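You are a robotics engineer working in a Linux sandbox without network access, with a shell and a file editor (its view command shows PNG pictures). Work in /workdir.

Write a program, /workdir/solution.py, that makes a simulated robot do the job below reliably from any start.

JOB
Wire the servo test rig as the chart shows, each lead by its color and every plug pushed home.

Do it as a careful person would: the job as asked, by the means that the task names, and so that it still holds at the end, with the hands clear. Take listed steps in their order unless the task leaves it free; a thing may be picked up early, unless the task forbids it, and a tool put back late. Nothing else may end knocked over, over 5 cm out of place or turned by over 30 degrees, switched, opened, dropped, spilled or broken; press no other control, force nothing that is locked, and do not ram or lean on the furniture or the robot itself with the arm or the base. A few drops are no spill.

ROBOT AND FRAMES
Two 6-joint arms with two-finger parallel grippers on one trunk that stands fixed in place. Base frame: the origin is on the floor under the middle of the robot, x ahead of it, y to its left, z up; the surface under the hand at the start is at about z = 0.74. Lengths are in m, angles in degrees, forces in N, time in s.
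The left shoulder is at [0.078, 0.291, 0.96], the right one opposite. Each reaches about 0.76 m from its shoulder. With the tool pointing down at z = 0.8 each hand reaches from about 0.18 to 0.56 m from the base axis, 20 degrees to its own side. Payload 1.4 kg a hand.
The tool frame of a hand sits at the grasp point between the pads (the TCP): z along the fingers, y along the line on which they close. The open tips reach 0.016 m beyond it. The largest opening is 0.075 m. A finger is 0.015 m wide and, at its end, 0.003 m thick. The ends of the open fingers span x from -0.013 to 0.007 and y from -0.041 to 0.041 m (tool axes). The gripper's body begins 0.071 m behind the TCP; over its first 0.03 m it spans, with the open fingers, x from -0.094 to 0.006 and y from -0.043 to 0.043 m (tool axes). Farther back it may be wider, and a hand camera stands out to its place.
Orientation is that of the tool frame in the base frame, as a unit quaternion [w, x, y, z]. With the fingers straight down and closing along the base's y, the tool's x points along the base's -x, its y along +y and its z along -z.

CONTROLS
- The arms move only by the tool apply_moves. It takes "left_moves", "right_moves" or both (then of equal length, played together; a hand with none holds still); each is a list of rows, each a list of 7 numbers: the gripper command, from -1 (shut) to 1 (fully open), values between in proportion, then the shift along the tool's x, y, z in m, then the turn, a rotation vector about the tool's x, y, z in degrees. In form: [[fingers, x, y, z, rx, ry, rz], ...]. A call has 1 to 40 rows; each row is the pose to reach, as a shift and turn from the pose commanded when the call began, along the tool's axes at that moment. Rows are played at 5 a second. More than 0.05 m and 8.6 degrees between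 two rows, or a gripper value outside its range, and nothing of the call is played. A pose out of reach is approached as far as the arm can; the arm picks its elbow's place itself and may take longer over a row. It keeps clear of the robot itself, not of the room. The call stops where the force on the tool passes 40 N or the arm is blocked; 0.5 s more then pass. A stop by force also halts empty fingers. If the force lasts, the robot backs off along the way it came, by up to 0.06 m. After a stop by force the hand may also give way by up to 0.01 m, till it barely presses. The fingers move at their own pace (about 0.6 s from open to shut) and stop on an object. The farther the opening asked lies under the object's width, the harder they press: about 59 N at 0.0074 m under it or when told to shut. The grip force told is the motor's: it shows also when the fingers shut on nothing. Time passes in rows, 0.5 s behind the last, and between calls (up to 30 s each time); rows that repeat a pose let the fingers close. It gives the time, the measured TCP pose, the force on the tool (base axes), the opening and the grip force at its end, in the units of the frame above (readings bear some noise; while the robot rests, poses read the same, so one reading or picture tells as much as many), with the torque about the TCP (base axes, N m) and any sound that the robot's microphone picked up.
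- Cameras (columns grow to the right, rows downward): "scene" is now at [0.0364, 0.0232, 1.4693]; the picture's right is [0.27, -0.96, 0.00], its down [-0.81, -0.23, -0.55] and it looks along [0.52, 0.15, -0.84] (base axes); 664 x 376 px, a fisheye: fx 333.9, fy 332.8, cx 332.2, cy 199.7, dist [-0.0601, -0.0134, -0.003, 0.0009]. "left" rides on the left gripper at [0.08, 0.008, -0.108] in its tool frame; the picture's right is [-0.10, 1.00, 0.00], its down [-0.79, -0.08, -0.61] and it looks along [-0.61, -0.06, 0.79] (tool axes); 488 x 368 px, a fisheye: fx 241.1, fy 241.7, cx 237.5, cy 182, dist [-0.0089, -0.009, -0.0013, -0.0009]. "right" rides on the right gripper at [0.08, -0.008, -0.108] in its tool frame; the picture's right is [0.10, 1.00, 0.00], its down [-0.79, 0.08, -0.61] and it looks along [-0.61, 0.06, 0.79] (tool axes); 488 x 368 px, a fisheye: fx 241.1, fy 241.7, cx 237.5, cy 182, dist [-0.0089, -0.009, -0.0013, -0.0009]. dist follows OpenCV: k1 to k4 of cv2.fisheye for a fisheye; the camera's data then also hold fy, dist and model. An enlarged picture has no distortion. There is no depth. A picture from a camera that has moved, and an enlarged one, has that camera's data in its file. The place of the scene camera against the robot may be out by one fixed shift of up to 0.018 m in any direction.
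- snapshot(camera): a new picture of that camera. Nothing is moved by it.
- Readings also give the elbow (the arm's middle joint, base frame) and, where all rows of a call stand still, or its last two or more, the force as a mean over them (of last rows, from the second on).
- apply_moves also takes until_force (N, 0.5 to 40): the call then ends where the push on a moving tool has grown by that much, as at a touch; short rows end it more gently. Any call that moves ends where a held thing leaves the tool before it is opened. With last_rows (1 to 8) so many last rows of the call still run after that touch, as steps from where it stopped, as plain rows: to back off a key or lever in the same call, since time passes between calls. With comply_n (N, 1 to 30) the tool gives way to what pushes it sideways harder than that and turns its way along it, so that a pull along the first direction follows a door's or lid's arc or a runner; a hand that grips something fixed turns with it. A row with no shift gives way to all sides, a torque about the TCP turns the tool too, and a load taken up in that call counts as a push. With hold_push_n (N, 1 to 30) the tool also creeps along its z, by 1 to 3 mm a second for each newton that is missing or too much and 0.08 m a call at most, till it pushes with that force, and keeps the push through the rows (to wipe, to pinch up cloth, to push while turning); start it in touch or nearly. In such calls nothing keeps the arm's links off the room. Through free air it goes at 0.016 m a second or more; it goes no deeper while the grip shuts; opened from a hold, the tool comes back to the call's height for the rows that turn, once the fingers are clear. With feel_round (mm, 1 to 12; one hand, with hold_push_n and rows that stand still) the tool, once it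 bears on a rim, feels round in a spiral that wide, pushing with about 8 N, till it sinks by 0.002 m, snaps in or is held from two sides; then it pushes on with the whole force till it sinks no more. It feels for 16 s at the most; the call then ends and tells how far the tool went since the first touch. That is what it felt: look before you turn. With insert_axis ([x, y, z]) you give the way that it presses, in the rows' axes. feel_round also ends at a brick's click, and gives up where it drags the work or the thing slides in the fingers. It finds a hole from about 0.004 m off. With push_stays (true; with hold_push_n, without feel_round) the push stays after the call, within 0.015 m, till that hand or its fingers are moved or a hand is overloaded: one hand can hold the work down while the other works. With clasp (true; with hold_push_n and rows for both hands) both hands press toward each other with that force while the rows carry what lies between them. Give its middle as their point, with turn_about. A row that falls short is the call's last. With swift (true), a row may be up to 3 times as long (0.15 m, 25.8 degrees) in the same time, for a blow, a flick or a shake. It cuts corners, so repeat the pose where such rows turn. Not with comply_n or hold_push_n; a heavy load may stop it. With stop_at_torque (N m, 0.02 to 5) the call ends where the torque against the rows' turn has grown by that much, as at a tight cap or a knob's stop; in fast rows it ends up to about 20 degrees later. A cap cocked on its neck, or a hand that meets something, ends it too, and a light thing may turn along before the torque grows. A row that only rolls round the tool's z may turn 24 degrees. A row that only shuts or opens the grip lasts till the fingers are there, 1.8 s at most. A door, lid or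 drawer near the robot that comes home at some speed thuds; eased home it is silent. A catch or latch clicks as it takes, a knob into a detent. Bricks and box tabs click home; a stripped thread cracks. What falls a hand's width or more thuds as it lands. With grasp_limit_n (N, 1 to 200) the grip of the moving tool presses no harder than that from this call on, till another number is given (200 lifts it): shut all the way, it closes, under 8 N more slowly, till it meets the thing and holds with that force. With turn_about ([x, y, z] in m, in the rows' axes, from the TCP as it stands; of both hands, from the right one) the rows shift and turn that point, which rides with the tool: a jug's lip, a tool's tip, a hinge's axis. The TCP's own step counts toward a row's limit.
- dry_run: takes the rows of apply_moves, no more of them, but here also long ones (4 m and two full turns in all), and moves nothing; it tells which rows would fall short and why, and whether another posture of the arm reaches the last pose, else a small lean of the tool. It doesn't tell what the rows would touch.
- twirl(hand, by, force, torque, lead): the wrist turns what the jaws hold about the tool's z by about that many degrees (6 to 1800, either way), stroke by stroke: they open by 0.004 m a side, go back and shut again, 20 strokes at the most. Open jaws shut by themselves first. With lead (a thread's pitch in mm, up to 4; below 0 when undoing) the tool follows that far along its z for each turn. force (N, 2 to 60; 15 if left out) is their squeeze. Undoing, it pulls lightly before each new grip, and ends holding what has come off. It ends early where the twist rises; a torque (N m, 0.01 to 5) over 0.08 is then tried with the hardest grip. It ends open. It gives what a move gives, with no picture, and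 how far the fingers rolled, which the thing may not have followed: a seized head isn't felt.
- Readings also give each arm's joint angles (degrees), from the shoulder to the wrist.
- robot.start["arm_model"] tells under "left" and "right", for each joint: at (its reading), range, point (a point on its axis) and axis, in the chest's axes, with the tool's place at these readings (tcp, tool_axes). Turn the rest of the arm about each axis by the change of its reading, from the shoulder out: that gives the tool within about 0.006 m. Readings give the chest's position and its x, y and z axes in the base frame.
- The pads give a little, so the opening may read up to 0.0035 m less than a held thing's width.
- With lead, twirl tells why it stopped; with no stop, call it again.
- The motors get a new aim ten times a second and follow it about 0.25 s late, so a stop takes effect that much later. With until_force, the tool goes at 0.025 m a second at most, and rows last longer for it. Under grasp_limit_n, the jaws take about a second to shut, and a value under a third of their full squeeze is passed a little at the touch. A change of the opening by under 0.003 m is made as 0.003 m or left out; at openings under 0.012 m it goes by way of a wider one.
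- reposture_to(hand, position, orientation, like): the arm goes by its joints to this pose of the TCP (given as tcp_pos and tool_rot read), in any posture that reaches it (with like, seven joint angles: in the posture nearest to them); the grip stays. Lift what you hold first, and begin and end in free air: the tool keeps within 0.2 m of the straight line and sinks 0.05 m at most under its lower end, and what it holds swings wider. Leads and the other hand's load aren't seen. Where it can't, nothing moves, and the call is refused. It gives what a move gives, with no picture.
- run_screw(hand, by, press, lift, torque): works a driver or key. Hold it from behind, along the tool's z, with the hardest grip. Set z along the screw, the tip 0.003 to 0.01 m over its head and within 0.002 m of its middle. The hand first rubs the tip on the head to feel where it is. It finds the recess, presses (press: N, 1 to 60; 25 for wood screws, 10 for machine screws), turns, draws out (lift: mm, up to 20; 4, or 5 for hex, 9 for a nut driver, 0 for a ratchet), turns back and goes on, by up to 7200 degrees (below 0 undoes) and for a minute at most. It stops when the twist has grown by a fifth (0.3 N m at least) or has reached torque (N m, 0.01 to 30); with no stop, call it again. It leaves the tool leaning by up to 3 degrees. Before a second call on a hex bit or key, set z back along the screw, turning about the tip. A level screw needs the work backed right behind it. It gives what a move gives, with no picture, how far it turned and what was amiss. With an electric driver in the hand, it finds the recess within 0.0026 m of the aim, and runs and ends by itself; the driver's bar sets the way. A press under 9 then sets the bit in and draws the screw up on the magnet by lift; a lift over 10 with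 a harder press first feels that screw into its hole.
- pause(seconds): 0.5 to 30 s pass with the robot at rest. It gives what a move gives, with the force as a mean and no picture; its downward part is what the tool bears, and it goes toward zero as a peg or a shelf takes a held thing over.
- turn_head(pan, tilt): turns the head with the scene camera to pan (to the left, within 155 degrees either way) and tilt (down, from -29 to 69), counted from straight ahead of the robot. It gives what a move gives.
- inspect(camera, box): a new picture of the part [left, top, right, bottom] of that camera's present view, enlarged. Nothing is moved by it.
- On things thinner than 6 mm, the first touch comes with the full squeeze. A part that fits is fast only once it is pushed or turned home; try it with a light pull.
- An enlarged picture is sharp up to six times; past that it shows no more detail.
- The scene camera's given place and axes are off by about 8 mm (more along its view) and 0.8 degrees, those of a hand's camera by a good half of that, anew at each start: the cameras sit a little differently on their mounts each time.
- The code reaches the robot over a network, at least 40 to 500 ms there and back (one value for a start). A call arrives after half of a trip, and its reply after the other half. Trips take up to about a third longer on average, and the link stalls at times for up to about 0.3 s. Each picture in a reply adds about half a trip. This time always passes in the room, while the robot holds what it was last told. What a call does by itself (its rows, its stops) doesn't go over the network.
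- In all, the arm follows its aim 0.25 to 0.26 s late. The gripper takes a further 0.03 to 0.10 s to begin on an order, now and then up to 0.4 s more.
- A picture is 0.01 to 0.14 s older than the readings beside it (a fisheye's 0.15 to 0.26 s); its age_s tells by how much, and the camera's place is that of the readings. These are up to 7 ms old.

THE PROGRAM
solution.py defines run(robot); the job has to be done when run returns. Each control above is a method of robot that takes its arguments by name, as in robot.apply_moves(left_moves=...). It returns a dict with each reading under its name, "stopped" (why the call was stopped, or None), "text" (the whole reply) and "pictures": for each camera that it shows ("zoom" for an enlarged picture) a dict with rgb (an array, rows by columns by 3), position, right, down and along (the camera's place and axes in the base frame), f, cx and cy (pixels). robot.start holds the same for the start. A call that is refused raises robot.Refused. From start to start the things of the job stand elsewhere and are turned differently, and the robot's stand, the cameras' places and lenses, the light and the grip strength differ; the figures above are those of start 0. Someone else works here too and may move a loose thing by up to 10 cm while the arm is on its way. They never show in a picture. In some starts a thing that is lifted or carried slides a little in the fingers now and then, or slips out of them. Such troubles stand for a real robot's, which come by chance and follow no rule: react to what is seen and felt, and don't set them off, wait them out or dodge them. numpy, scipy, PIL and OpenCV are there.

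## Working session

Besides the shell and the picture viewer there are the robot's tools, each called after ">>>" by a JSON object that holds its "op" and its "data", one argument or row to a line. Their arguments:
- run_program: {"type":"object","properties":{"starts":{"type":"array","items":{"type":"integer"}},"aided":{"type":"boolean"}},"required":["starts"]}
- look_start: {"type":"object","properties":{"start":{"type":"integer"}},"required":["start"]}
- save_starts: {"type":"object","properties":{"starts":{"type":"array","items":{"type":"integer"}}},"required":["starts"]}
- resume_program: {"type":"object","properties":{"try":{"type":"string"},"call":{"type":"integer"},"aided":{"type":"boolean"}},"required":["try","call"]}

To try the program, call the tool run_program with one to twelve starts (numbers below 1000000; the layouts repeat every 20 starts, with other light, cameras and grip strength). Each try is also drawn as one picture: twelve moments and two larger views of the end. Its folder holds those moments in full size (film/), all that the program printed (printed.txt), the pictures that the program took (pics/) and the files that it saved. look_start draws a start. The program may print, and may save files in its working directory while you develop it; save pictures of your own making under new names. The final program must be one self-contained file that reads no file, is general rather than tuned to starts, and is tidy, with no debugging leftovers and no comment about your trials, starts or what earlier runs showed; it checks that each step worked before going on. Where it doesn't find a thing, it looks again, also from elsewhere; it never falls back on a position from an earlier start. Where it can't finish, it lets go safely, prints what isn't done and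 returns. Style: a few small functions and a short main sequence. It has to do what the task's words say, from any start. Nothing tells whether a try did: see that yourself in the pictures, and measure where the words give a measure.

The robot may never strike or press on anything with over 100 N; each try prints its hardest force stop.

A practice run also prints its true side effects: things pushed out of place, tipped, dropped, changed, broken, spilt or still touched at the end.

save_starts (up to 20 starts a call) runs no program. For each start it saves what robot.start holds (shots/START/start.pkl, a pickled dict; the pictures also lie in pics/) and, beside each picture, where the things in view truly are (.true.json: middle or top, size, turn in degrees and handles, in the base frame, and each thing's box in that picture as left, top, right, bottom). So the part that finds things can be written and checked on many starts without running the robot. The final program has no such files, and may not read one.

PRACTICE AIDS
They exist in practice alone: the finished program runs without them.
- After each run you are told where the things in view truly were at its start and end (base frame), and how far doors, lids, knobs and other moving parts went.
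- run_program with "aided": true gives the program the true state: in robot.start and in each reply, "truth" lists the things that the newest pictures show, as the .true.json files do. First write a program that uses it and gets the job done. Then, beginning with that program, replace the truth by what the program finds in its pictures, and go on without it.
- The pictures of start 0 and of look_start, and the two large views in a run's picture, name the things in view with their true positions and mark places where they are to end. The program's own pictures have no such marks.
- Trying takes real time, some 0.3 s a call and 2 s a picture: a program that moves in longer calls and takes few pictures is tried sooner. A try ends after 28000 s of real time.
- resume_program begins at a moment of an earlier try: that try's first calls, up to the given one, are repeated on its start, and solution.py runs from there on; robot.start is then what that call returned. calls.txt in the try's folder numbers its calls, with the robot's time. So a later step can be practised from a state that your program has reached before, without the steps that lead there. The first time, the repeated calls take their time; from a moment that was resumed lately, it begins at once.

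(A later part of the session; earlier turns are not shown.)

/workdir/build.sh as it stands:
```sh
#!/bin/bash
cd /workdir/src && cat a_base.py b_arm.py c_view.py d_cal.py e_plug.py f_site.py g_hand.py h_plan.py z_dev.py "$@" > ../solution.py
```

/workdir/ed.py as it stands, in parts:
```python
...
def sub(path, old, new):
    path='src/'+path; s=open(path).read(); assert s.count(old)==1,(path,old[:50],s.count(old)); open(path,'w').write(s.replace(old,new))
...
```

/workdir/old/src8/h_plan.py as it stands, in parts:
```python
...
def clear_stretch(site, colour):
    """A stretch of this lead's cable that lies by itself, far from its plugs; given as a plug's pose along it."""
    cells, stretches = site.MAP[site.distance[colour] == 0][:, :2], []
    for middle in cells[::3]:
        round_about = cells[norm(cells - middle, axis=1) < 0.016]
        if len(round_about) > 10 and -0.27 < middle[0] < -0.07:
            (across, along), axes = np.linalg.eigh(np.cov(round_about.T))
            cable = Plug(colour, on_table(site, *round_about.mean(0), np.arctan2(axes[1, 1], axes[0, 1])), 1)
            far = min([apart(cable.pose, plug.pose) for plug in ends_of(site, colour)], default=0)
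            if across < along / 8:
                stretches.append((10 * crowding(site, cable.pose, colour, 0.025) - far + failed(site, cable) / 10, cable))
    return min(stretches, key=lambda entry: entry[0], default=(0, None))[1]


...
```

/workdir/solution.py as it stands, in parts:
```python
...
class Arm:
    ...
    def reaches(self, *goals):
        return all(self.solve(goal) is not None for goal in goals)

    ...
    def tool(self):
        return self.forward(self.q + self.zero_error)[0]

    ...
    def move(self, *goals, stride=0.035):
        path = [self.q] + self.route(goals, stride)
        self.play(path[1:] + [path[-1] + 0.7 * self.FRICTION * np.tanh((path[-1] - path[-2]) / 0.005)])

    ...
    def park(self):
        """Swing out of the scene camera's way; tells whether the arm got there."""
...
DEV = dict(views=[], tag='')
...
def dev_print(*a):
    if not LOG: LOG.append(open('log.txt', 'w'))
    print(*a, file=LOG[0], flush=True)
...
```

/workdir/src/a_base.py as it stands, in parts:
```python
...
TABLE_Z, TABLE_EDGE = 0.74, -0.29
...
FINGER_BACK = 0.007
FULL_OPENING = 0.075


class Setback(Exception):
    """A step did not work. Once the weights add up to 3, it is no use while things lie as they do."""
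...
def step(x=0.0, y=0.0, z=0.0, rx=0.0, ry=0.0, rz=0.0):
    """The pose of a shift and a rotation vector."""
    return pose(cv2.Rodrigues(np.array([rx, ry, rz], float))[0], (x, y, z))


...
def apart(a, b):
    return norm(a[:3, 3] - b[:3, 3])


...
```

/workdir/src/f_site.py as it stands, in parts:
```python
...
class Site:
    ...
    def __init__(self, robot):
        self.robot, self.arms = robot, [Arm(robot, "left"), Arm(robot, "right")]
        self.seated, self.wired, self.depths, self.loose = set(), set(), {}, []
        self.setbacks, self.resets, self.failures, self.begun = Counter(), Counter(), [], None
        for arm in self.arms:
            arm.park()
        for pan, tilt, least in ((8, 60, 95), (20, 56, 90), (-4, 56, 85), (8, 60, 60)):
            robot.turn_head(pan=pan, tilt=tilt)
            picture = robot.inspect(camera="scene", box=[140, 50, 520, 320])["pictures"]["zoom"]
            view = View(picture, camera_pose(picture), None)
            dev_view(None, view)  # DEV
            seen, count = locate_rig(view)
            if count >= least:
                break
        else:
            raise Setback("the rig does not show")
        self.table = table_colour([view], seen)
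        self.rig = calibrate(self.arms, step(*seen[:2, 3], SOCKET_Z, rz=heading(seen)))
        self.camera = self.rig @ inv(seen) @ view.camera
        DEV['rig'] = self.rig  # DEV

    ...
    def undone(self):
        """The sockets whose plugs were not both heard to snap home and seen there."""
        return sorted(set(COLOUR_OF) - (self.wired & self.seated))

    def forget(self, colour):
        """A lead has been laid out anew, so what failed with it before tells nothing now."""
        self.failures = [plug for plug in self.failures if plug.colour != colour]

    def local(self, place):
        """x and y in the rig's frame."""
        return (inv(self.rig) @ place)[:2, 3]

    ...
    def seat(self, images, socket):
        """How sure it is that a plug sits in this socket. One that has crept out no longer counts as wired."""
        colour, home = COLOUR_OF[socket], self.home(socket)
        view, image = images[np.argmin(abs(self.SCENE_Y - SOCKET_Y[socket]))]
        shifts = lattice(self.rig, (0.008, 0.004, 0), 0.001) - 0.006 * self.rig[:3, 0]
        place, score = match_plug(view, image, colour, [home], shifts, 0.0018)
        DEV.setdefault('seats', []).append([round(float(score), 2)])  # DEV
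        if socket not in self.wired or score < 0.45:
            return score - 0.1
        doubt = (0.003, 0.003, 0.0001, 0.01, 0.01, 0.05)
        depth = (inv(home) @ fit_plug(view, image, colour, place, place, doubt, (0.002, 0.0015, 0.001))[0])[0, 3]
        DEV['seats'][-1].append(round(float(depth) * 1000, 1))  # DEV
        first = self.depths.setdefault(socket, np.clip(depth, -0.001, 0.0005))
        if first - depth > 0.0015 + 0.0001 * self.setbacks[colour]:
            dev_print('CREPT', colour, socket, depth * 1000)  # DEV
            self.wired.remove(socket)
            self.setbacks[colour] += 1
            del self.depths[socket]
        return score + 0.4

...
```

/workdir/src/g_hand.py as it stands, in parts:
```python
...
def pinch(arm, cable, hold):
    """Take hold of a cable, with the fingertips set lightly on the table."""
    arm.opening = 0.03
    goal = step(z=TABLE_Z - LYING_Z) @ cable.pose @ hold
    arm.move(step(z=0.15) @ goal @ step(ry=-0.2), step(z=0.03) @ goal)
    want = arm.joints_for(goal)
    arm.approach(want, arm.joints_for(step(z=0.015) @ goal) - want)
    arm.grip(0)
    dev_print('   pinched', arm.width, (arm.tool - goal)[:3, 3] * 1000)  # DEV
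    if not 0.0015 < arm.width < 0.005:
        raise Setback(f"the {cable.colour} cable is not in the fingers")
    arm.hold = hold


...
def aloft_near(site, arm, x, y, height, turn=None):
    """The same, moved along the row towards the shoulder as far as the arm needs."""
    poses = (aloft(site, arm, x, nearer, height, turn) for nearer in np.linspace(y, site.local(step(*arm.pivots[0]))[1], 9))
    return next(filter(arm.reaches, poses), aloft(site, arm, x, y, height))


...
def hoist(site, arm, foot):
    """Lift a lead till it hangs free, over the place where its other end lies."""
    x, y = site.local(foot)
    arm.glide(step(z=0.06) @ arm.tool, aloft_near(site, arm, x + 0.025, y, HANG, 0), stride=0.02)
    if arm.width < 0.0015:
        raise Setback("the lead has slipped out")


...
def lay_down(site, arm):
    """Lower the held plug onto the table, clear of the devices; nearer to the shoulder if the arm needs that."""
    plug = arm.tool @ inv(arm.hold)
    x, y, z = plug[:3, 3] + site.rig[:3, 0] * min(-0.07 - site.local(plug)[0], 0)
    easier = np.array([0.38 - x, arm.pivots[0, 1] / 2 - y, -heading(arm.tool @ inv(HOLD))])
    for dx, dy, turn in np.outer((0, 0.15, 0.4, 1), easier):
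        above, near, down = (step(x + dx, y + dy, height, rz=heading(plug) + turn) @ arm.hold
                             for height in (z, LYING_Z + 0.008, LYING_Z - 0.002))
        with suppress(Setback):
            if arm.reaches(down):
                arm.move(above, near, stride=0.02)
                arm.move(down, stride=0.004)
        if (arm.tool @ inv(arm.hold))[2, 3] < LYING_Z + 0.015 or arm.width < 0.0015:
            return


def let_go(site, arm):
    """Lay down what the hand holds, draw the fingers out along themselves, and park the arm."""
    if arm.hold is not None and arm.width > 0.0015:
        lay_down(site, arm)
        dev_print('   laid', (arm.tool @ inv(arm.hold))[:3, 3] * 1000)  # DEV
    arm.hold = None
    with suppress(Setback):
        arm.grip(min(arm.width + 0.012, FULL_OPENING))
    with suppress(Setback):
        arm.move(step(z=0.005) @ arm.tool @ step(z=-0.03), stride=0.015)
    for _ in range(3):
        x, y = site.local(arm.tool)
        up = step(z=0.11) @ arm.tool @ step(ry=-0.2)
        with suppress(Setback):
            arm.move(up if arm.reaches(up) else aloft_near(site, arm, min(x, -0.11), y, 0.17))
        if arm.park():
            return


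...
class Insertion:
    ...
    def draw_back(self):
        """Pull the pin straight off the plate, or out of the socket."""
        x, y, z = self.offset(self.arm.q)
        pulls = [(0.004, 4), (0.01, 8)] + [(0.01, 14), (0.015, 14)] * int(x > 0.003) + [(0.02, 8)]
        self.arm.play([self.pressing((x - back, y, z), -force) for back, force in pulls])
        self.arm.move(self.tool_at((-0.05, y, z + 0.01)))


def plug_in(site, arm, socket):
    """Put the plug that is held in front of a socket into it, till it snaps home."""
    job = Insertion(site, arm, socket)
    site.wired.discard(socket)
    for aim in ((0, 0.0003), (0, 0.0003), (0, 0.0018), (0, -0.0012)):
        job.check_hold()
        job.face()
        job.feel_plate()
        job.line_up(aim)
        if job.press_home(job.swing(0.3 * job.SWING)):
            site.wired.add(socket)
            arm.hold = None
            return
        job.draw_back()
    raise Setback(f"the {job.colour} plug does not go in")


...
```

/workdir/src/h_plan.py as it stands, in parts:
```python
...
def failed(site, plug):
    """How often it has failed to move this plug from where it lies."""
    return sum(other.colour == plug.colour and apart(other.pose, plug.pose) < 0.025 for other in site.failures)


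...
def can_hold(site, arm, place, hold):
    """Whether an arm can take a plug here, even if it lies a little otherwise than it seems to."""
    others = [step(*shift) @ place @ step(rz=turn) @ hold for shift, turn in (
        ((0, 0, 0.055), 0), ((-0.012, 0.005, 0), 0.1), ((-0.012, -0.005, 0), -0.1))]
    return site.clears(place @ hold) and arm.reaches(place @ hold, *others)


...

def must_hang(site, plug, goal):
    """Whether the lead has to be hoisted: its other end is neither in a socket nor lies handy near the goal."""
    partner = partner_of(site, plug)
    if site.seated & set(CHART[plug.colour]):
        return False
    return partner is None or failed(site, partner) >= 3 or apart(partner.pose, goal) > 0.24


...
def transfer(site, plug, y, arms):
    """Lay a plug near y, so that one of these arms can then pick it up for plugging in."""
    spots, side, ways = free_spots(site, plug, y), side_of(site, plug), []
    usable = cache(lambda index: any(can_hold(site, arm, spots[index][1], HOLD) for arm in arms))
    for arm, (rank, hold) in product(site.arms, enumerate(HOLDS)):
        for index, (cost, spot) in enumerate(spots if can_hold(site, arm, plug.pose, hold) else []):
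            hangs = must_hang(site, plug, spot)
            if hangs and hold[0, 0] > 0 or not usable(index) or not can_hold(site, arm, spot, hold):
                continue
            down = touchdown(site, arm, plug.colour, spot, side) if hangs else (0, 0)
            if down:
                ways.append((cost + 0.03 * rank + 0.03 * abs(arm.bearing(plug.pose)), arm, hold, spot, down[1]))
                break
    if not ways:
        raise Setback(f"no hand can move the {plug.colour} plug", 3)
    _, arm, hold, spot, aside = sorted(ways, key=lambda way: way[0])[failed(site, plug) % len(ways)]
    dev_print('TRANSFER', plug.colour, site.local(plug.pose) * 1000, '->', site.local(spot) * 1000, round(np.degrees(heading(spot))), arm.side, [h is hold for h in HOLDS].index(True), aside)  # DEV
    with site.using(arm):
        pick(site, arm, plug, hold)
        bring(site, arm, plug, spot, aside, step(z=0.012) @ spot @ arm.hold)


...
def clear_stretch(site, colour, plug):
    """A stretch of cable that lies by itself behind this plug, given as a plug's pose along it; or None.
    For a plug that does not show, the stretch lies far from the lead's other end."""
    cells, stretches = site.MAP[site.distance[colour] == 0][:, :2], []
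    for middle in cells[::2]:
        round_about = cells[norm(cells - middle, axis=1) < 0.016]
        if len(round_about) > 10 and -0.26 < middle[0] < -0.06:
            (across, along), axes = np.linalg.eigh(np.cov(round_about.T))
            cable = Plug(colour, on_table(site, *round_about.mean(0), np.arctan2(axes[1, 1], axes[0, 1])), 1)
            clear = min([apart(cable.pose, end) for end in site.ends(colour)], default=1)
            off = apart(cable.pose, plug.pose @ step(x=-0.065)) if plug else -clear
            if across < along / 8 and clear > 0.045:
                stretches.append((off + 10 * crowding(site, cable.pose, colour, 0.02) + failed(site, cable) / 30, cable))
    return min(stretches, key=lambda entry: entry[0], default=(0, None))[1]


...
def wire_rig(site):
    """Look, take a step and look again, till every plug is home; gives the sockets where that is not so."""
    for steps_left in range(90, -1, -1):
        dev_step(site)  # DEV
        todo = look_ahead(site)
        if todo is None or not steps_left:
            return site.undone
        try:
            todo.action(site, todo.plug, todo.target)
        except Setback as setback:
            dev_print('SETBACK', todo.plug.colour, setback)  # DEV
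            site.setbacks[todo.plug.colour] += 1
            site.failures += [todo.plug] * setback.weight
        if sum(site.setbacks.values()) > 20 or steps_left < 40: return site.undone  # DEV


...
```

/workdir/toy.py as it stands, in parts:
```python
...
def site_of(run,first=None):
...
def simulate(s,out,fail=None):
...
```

View /workdir/tmp/a.png

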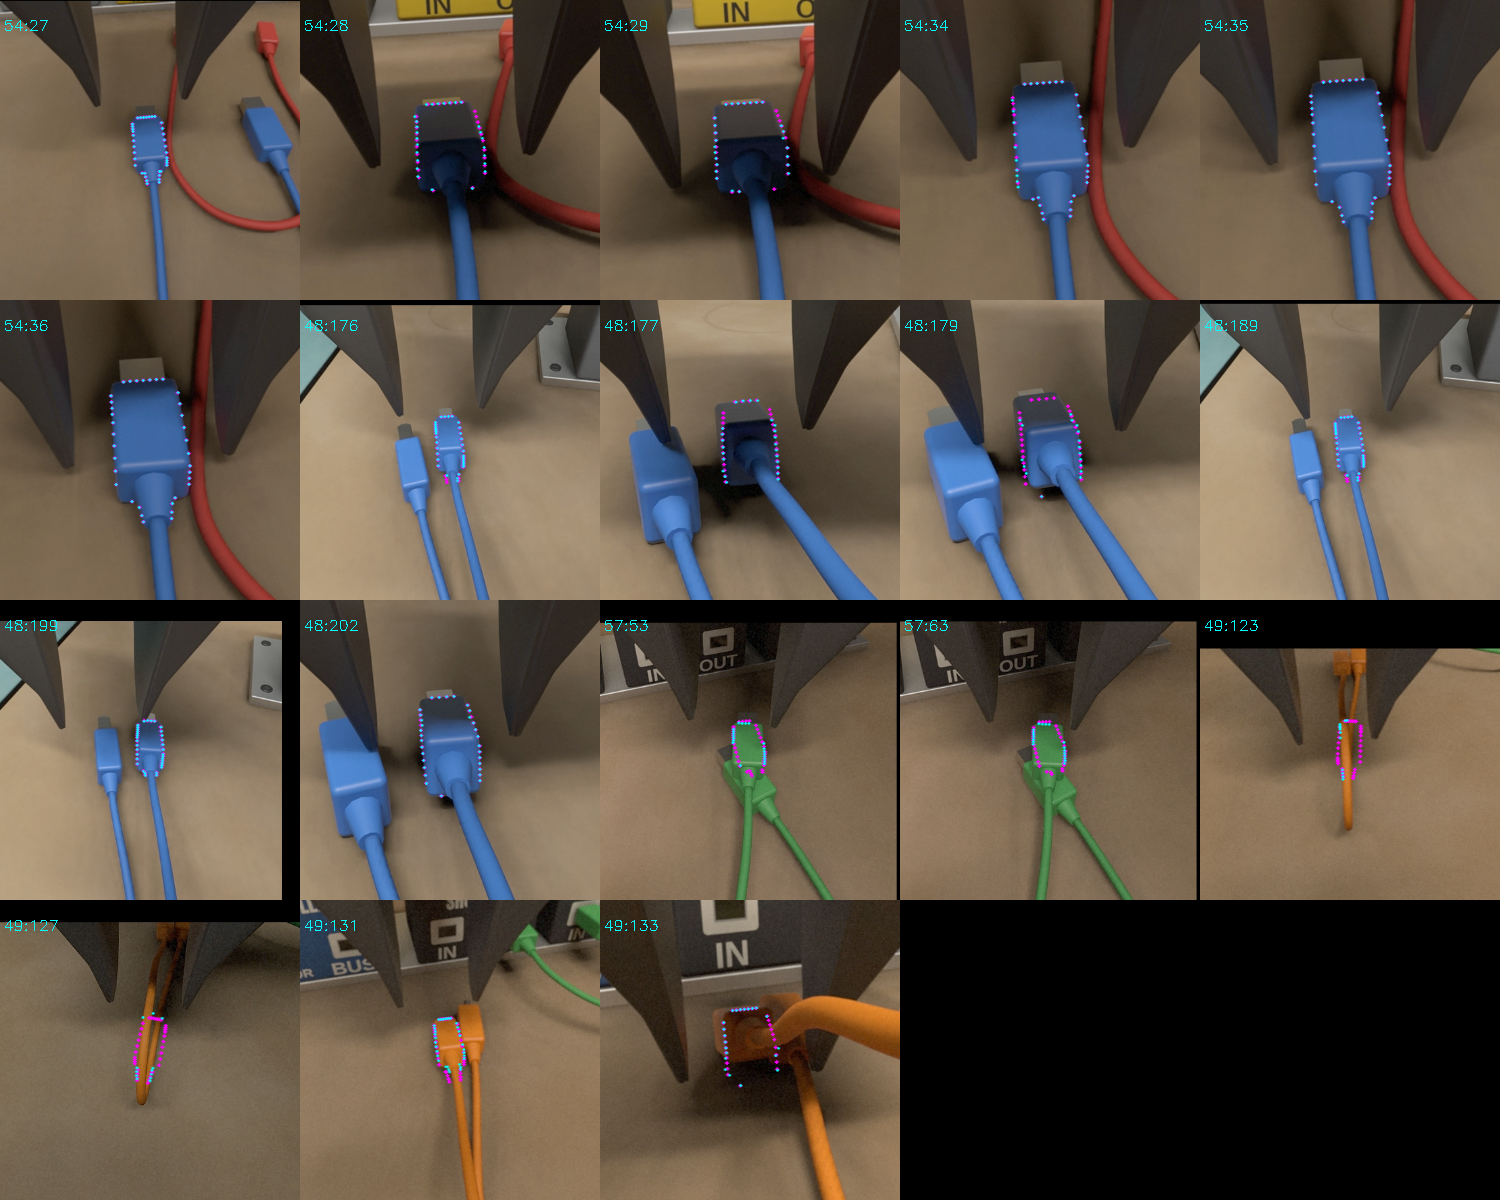

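```bash
cd /workdir && cat > tmp/depths.py <<'E'
import re,glob,sys,numpy as np
CH={"red":(0,1),"orange":(2,4),"white":(3,5),"blue":(6,7),"green":(8,9),"yellow":(10,11)}
al=[]
for f in sorted(glob.glob('runs/%s*/log.txt'%sys.argv[1])):
    d={}
    for l in open(f):
        m=re.match(r'   (\w+) seats (\[\[.*?\]\])',l)
        if m:
            for k,e in zip(CH[m[1]],eval(m[2])):
                if len(e)>1: d.setdefault(k,[]).append(e)
                else: d.pop(k,None)
    for k,e in d.items():
        e=np.array(e); ch=e[0,1]-e[:,1]; al.append(ch[-1])
        if ch.max()>0.55 or e[-1,1]<-1.3 or e[0,0]-e[-1,0]>0.1: print(f[5:16],k,'first',e[0],'worst',e[ch.argmax()],'last',e[-1],len(e))
print(len(al),np.percentile(al,[1,10,50,90,99]))
E
python3 tmp/depths.py 029
```

```text
029_start46 6 first [ 0.95 -0.1 ] worst [ 0.82 -0.8 ] last [ 0.94 -0.8 ] 22
029_start46 7 first [0.96 0.4 ] worst [ 0.93 -0.3 ] last [ 0.94 -0.3 ] 16
029_start48 11 first [0.85 1.4 ] worst [0.84 0.5 ] last [0.83 1.4 ] 38
029_start49 9 first [0.93 0.4 ] worst [ 0.9 -0.2] last [ 0.9 -0. ] 22
029_start53 8 first [0.96 0.5 ] worst [ 0.87 -0.6 ] last [ 0.89 -0.5 ] 15
113 [-0.476 -0.1    0.     0.2    0.7  ]
```

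```bash
cd /workdir && cp -r src old/src10 && cat ed.py && cat > tmp/e1.py <<'E'
import sys; sys.path.insert(0,'/workdir')
from ed import *
sub('a_base.py','FULL_OPENING = 0.075\n','FULL_OPENING, EMPTY = 0.075, 0.0007\n')
sub('g_hand.py','if not 0.0015 < arm.width < 0.005','if not EMPTY < arm.width < 0.005')
sub('g_hand.py','''    if arm.width < 0.0015:
        raise Setback("the lead has''','''    if arm.width < EMPTY:
        raise Setback("the lead has''')
sub('g_hand.py','LYING_Z + 0.015 or arm.width < 0.0015','LYING_Z + 0.015 or arm.width < EMPTY')
sub('g_hand.py','arm.hold is not None and arm.width > 0.0015','arm.hold is not None and arm.width > EMPTY')
sub('g_hand.py','''    for _ in range(3):
        x, y = site.local(arm.tool)
        up = step(z=0.11) @ arm.tool @ step(ry=-0.2)
        with suppress(Setback):
            arm.move(up if arm.reaches(up) else aloft_near(site, arm, min(x, -0.11), y, 0.17))
        if arm.park():
            return
''','''    for count in range(4):
        x, y = site.local(arm.tool)
        up = step(z=0.11) @ arm.tool @ step(ry=-0.2)
        with suppress(Setback):
            arm.move(up if not count and arm.reaches(up) else aloft_near(site, arm, min(x, -0.11), y, 0.17))
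        dev_print('   risen', count, arm.tool[:3, 3] * 1000) if count or arm.tool[2, 3] < TABLE_Z + 0.11 else 0  # DEV
        if (arm.tool[2, 3] > TABLE_Z + 0.09 or count == 3) and arm.park():
            return
''')
sub('g_hand.py','draw the fingers out along themselves, and park the arm.','draw the fingers out along themselves, rise clear of the cables, and park.')
# seat depths
sub('f_site.py','''        self.seated, self.wired, self.depths, self.loose = set(), set(), {}, []
''','''        self.seated, self.loose = set(), []
        self.wired = {}                         # for each plug that snapped home, how deep it was first seen to sit
''')
sub('f_site.py','(self.wired & self.seated)','(self.seated & set(self.wired))')
sub('f_site.py','''        first = self.depths.setdefault(socket, np.clip(depth, -0.001, 0.0005))
        if first - depth > 0.0015 + 0.0001 * self.setbacks[colour]:
            dev_print('CREPT', colour, socket, depth * 1000)  # DEV
            self.wired.remove(socket)
            self.setbacks[colour] += 1
            del self.depths[socket]
''','''        if self.wired[socket] is None:
            self.wired[socket] = np.clip(depth, -0.0016, 0.0008)
        if self.wired[socket] - depth > 0.0006 + 0.0001 * self.setbacks[colour]:
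            dev_print('CREPT', colour, socket, self.wired[socket] * 1000, depth * 1000)  # DEV
            del self.wired[socket]
            self.setbacks[colour] += 2
''')
sub('g_hand.py','''    site.wired.discard(socket)
    for aim''','''    site.wired.pop(socket, None)
    for aim''')
sub('g_hand.py','''            site.wired.add(socket)
            arm.hold = None
''','''            site.wired[socket] = arm.hold = None
''')
sub('g_hand.py','''    site.wired.discard(socket)
    job.draw_back()''','''    site.wired.pop(socket, None)
    job.draw_back()''')
# no progress
sub('h_plan.py','''    """How often it has failed to move this plug from where it lies."""
    return sum(other.colour == plug.colour and apart(other.pose, plug.pose) < 0.025 for other in site.failures)
''','''    """How often this plug was to be moved from where it still lies."""
    ahead = step(x=0.02)
    return sum(other.colour == plug.colour and apart(other.pose @ ahead, plug.pose @ ahead) < 0.025
               for other in site.attempts)
''')
sub('h_plan.py','''            todo.action(site, todo.plug, todo.target)
''','''            todo.action(site, todo.plug, todo.target)
            site.attempts.append(todo.plug)
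''')
sub('h_plan.py','site.failures += [','site.attempts += [')
sub('f_site.py','self.resets, self.failures, self.begun','self.resets, self.attempts, self.begun')
sub('f_site.py','self.failures = [plug for plug in self.failures if','self.attempts = [plug for plug in self.attempts if')
sub('h_plan.py','failed(site, cable) / 30','failed(site, cable) / 10')
sub('h_plan.py','''def must_hang(site, plug, goal):
    """Whether the lead has to be hoisted: its other end is neither in a socket nor lies handy near the goal."""
''','''def must_hang(site, plug, goal, strict=True):
    """Whether the lead has to be hoisted: its other end is neither in a socket nor lies near the goal,
    or, strictly, it lies there but cannot be taken."""
''')
sub('h_plan.py','return partner is None or failed(site, partner) >= 3 or apart(partner.pose, goal) > 0.24','return partner is None or apart(partner.pose, goal) > 0.24 or strict and failed(site, partner) >= 3')
sub('h_plan.py','''        for index, (cost, spot) in enumerate(spots if can_hold(site, arm, plug.pose, hold) else []):
            hangs = must_hang(site, plug, spot)
            if hangs and hold[0, 0] > 0 or not usable(index) or not can_hold(site, arm, spot, hold):
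                continue
''','''        forwards = hold[0, 0] < 0                 # held the other way round, a lead cannot be hoisted
        for index, (cost, spot) in enumerate(spots if can_hold(site, arm, plug.pose, hold) else []):
            hangs = must_hang(site, plug, spot, forwards)
            if not ((forwards or not hangs) and usable(index) and can_hold(site, arm, spot, hold)
                    and arm.reaches(spot @ hold @ step(z=-0.03))):
                continue
''')
E
python3 tmp/e1.py && ./build.sh && grep -n "wired\|failures" solution.py toy.py | cut -c1-150; cat toy.py | head -80
```

```text
import os; os.chdir('/workdir')
def sub(path, old, new):
    path='src/'+path; s=open(path).read(); assert s.count(old)==1,(path,old[:50],s.count(old)); open(path,'w').write(s.replace(old,new))
def between(path, start, end, new):
    path='src/'+path; s=open(path).read(); i=s.index(start); j=s.index(end,i+1) if end else len(s); open(path,'w').write(s[:i]+new+s[j:])
solution.py:758:        self.wired = {}                         # for each plug that snapped home, how deep it was first seen to sit
solution.py:780:        return sorted(set(COLOUR_OF) - (self.seated & set(self.wired)))
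solution.py:845:        """How sure it is that a plug sits in this socket. One that has crept out no longer counts as wired."""
solution.py:851:        if socket not in self.wired or score < 0.45:
solution.py:856:        if self.wired[socket] is None:
solution.py:857:            self.wired[socket] = np.clip(depth, -0.0016, 0.0008)
solution.py:858:        if self.wired[socket] - depth > 0.0006 + 0.0001 * self.setbacks[colour]:
solution.py:859:            dev_print('CREPT', colour, socket, self.wired[socket] * 1000, depth * 1000)  # DEV
solution.py:860:            del self.wired[socket]
solution.py:1227:    site.wired.pop(socket, None)
solution.py:1234:            site.wired[socket] = arm.hold = None
solution.py:1249:    site.wired.pop(socket, None)
solution.py:1541:    steps = [Step(0.9 if socket in site.wired else -1, rewire, Plug(colour, site.home(socket), 1), socket)
solution.py:1542:             for socket in seated if len(seated) == 1 or socket not in site.wired]
solution.py:1635:    dev_print('STEP t', DEV.get('time'), 'view', len(DEV['views']), 'wired', sorted(site.wired))
toy.py:6:    s.seated,s.wired,s.loose,s.depths=set(),set(),[],{}; s.setbacks,s.resets,s.failures,s.begun=Counter(),Counter(),[],None
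toy.py:17:    s.wired=set(s.seated)
toy.py:37:        p=Plug(COLOUR_OF[socket],site.home(socket)@step(-0.05,0,0.01),1); s.seated.discard(socket); s.wired.discard(socket); s.loose.append(
toy.py:60:        p=st['plug']; h=settle(arm); s.seated.add(socket); s.wired.add(socket); arm.hold=None; redraw(s,p.colour)
toy.py:67:        except Setback as e: out.append('!'+n.plug.colour+' '+str(e)[:14]); s.setbacks[n.plug.colour]+=1; s.failures+=[n.plug]*e.weight
toy.py:73:    print('; '.join(out),'|',len(s.wired),'%.0fs'%(time.time()-t),flush=True)
from devlib import *
import re,time,os
def site_of(run,first=None):
    k=int(run.split('start')[1]); cachef=f'/workdir/tmp/site_{run}_{first}.pkl'
    s=Site.__new__(Site); r=Fake(k%20); s.robot=r; s.arms=[Arm(r,'left'),Arm(r,'right')]
    s.seated,s.wired,s.loose,s.depths=set(),set(),[],{}; s.setbacks,s.resets,s.failures,s.begun=Counter(),Counter(),[],None
    if os.path.exists(cachef):
        z,s.rig,s.seated,loose,s.distance=pickle.load(open(cachef,'rb')); s.loose=[Plug(*p) for p in loose]
    else:
        V=load(run)
        ids=[int(n) for n in re.findall(r'STEP t \S+ view (\d+)',open(f'/workdir/runs/{run}/log.txt').read())]
        i=ids[0] if first is None else first
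        z=[[v for v in V if getattr(v,'side',None)==a.side][-1].zero for a in s.arms]
        s.rig=V[i].rig; s.survey(V[i:i+3])
        pickle.dump((z,s.rig,s.seated,[tuple(p) for p in s.loose],s.distance),open(cachef,'wb'))
    for a,zz in zip(s.arms,z): a.zero_error=zz; a.q=a.q_aim=Arm.PARKED
    s.wired=set(s.seated)
    return s
def redraw(s,colour):
    ends=[s.local(p.pose) for p in ends_of(s,colour)]+[s.local(s.home(k)) for k in s.seated&set(CHART[colour])]
    lead=np.zeros(s.MAP_X.shape,np.uint8)
    if len(ends)==2:
        a,b=ends; d=norm(a-b); sag=np.sqrt(max(0.34**2-d*d,0))/2*0.85
        t=np.linspace(0,1,200)[:,None]; p=a+(b-a)*(0.5-0.5*np.cos(np.pi*t)); p[:,0]-=sag*np.sin(np.pi*t[:,0])
        for x,y in p: cv2.circle(lead,(int((y+0.62)/0.002),int((x+0.31)/0.002)),1,1,-1)
    s.distance[colour]=distance_transform_edt(lead==0)*0.002
def simulate(s,out,fail=None):
    st={}
    def play(self,path): self.q=self.q_aim=path[-1]; st['rows']=st.get('rows',0)+len(path)
    Arm.play=play
    def pick(site,arm,plug,hold):
        if fail and fail(plug): raise Setback('toy',3)
        st.update(plug=plug,hung=None,h=[h is hold for h in HOLDS].index(True)); arm.hold=hold; arm.width=0.015
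        arm.q=arm.q_aim=arm.joints_for(plug.pose@hold)
    def pinch(arm,cable,hold): pick(None,arm,cable._replace(score=7),hold); out.append('PINCH')
    def pull_out(site,arm,socket):
        p=Plug(COLOUR_OF[socket],site.home(socket)@step(-0.05,0,0.01),1); s.seated.discard(socket); s.wired.discard(socket); s.loose.append(p); pick(None,arm,p._replace(score=7),HOLD); st['plug']=p; out.append('PULL')
    real_land=simulate.__dict__.setdefault('land',S.land)
    def land(site,arm,spot,aside):
        real_land(site,arm,spot,aside); st['hung']=(spot,aside)
    def settle(arm):
        p=st['plug']; s.loose=[o for o in s.loose if o is not p]
        if st['hung']:
            spot,aside=st['hung']; s.loose=[o for o in s.loose if o.colour!=p.colour]; y=s.local(spot)[1]
            if aside: s.loose.append(Plug(p.colour,on_table(s,-0.13,y+np.sign(aside)*np.interp(abs(aside),(.06,.12,.2),(.1,.12,.175)),np.sign(aside)*0.5),1))
            else: s.loose+=[Plug(p.colour,on_table(s,-0.1,y+k*0.08,k*0.5),1) for k in (1,-1)]
        return 'H%+d'%round(st['hung'][1]*100)+'@%d'%round(s.local(st['hung'][0])[1]*100) if st['hung'] else ''
    def let_go(site,arm):
        if arm.hold is not None and out[-1:]==['PINCH']:
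            c=st['plug']; d=(arm.tool@inv(arm.hold)-c.pose)[:2,3]; p=min(ends_of(s,c.colour),key=lambda p:apart(p.pose@step(x=-.065),c.pose))
            s.loose=[o for o in s.loose if o is not p]+[p._replace(pose=step(*d)@p.pose)]; redraw(s,c.colour)
            out[-1]='DRAG %s %s at %s by %s'%(c.colour[0],(s.local(p.pose)*100).round(),(s.local(c.pose)*100).round(),(d*100).round())
        elif arm.hold is not None:
            p=st['plug']; spot=arm.tool@inv(arm.hold); spot=step(*spot[:2,3],LYING_Z,rz=heading(spot)); h=settle(arm)
            if h!='H+0': s.loose.append(Plug(p.colour,spot,1))
            out.append('%s%d %s %d>%d,%d/%d%s'%(arm.side[0],st['h'],p.colour[0].upper(),s.local(p.pose)[1]*100,s.local(spot)[1]*100,s.local(spot)[0]*100,np.degrees(heading(spot)),h))
            redraw(s,p.colour)
        arm.hold=None; arm.q=arm.q_aim=Arm.PARKED
    def plug_in(site,arm,socket):
        p=st['plug']; h=settle(arm); s.seated.add(socket); s.wired.add(socket); arm.hold=None; redraw(s,p.colour)
        out.append('%s:%s%d(%d)%s'%(arm.side[0],p.colour[0].upper(),socket,s.local(p.pose)[1]*100,h))
    S.pick,S.pinch,S.pull_out,S.land,S.plug_in,S.let_go=pick,pinch,pull_out,land,plug_in,let_go
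    for _ in range(40):
        n=next_step(s)
        if n is None: break
        try: n.action(s,n.plug,n.target)
        except Setback as e: out.append('!'+n.plug.colour+' '+str(e)[:14]); s.setbacks[n.plug.colour]+=1; s.failures+=[n.plug]*e.weight
if __name__=='__main__':
  for run in sys.argv[1:]:
    s=site_of(run); out=[]
    t=time.time(); print(run,round(s.rig[0,3],2),round(s.rig[1,3],2),len(s.loose),end=': ')
    simulate(s,out)
    print('; '.join(out),'|',len(s.wired),'%.0fs'%(time.time()-t),flush=True)
```

```bash
cd /workdir && sed -i 's/s.seated,s.wired,s.loose,s.depths=set(),set(),\[\],{}/s.seated,s.wired,s.loose=set(),{},[]/; s/s\.failures/s.attempts/g; s/s.wired=set(s.seated)/s.wired=dict.fromkeys(s.seated)/; s/s.wired.discard(socket)/s.wired.pop(socket,None)/; s/s.wired.add(socket)/s.wired[socket]=None/; s/try: n.action(s,n.plug,n.target)/try: n.action(s,n.plug,n.target); s.attempts.append(n.plug)/' toy.py && cat > tmp/q.py <<'E'
from toy import *
for run,first in (('029_start58',111),('029_start46',None)):
    s=site_of(run,first); out=[]; t=time.time()
    if first: s.attempts+=[p for p in s.loose if p.colour=='yellow']*3
    simulate(s,out); print('; '.join(out),'|',len(s.wired),'%.0fs'%(time.time()-t),flush=True)
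E
timeout 550 ./py tmp/q.py
```

```text
l2 Y 5>-11,-12/58; r:Y11(-11)H+9@-39; r:Y10(-28); l:O2(-6)H-6@22; l:O4(12); l:B7(41)H+12@-11; l:B6(0); r0 W -42>3,-15/0H-12@4; l:W3(3)H-12@14; l:W5(2) | 12 14s
r1 W -33>-49,-9/0; r0 W -27>-41,-9/0; l1 B 35>49,-9/0; l0 B 28>41,-9/0; r:G9(-20); r1 G -14>-16,-9/0; r:G8(-16); l:R0(23); l:R1(17); r:Y11(4)H+6@-37; r:Y10(-26); l:O2(-2)H-12@22; l:O4(10); r0 W -41>6,-15/0H-12@6; l:W3(6); l:W5(-5); l:B7(41)H+6@-14; l:B6(-3) | 12 27s
```

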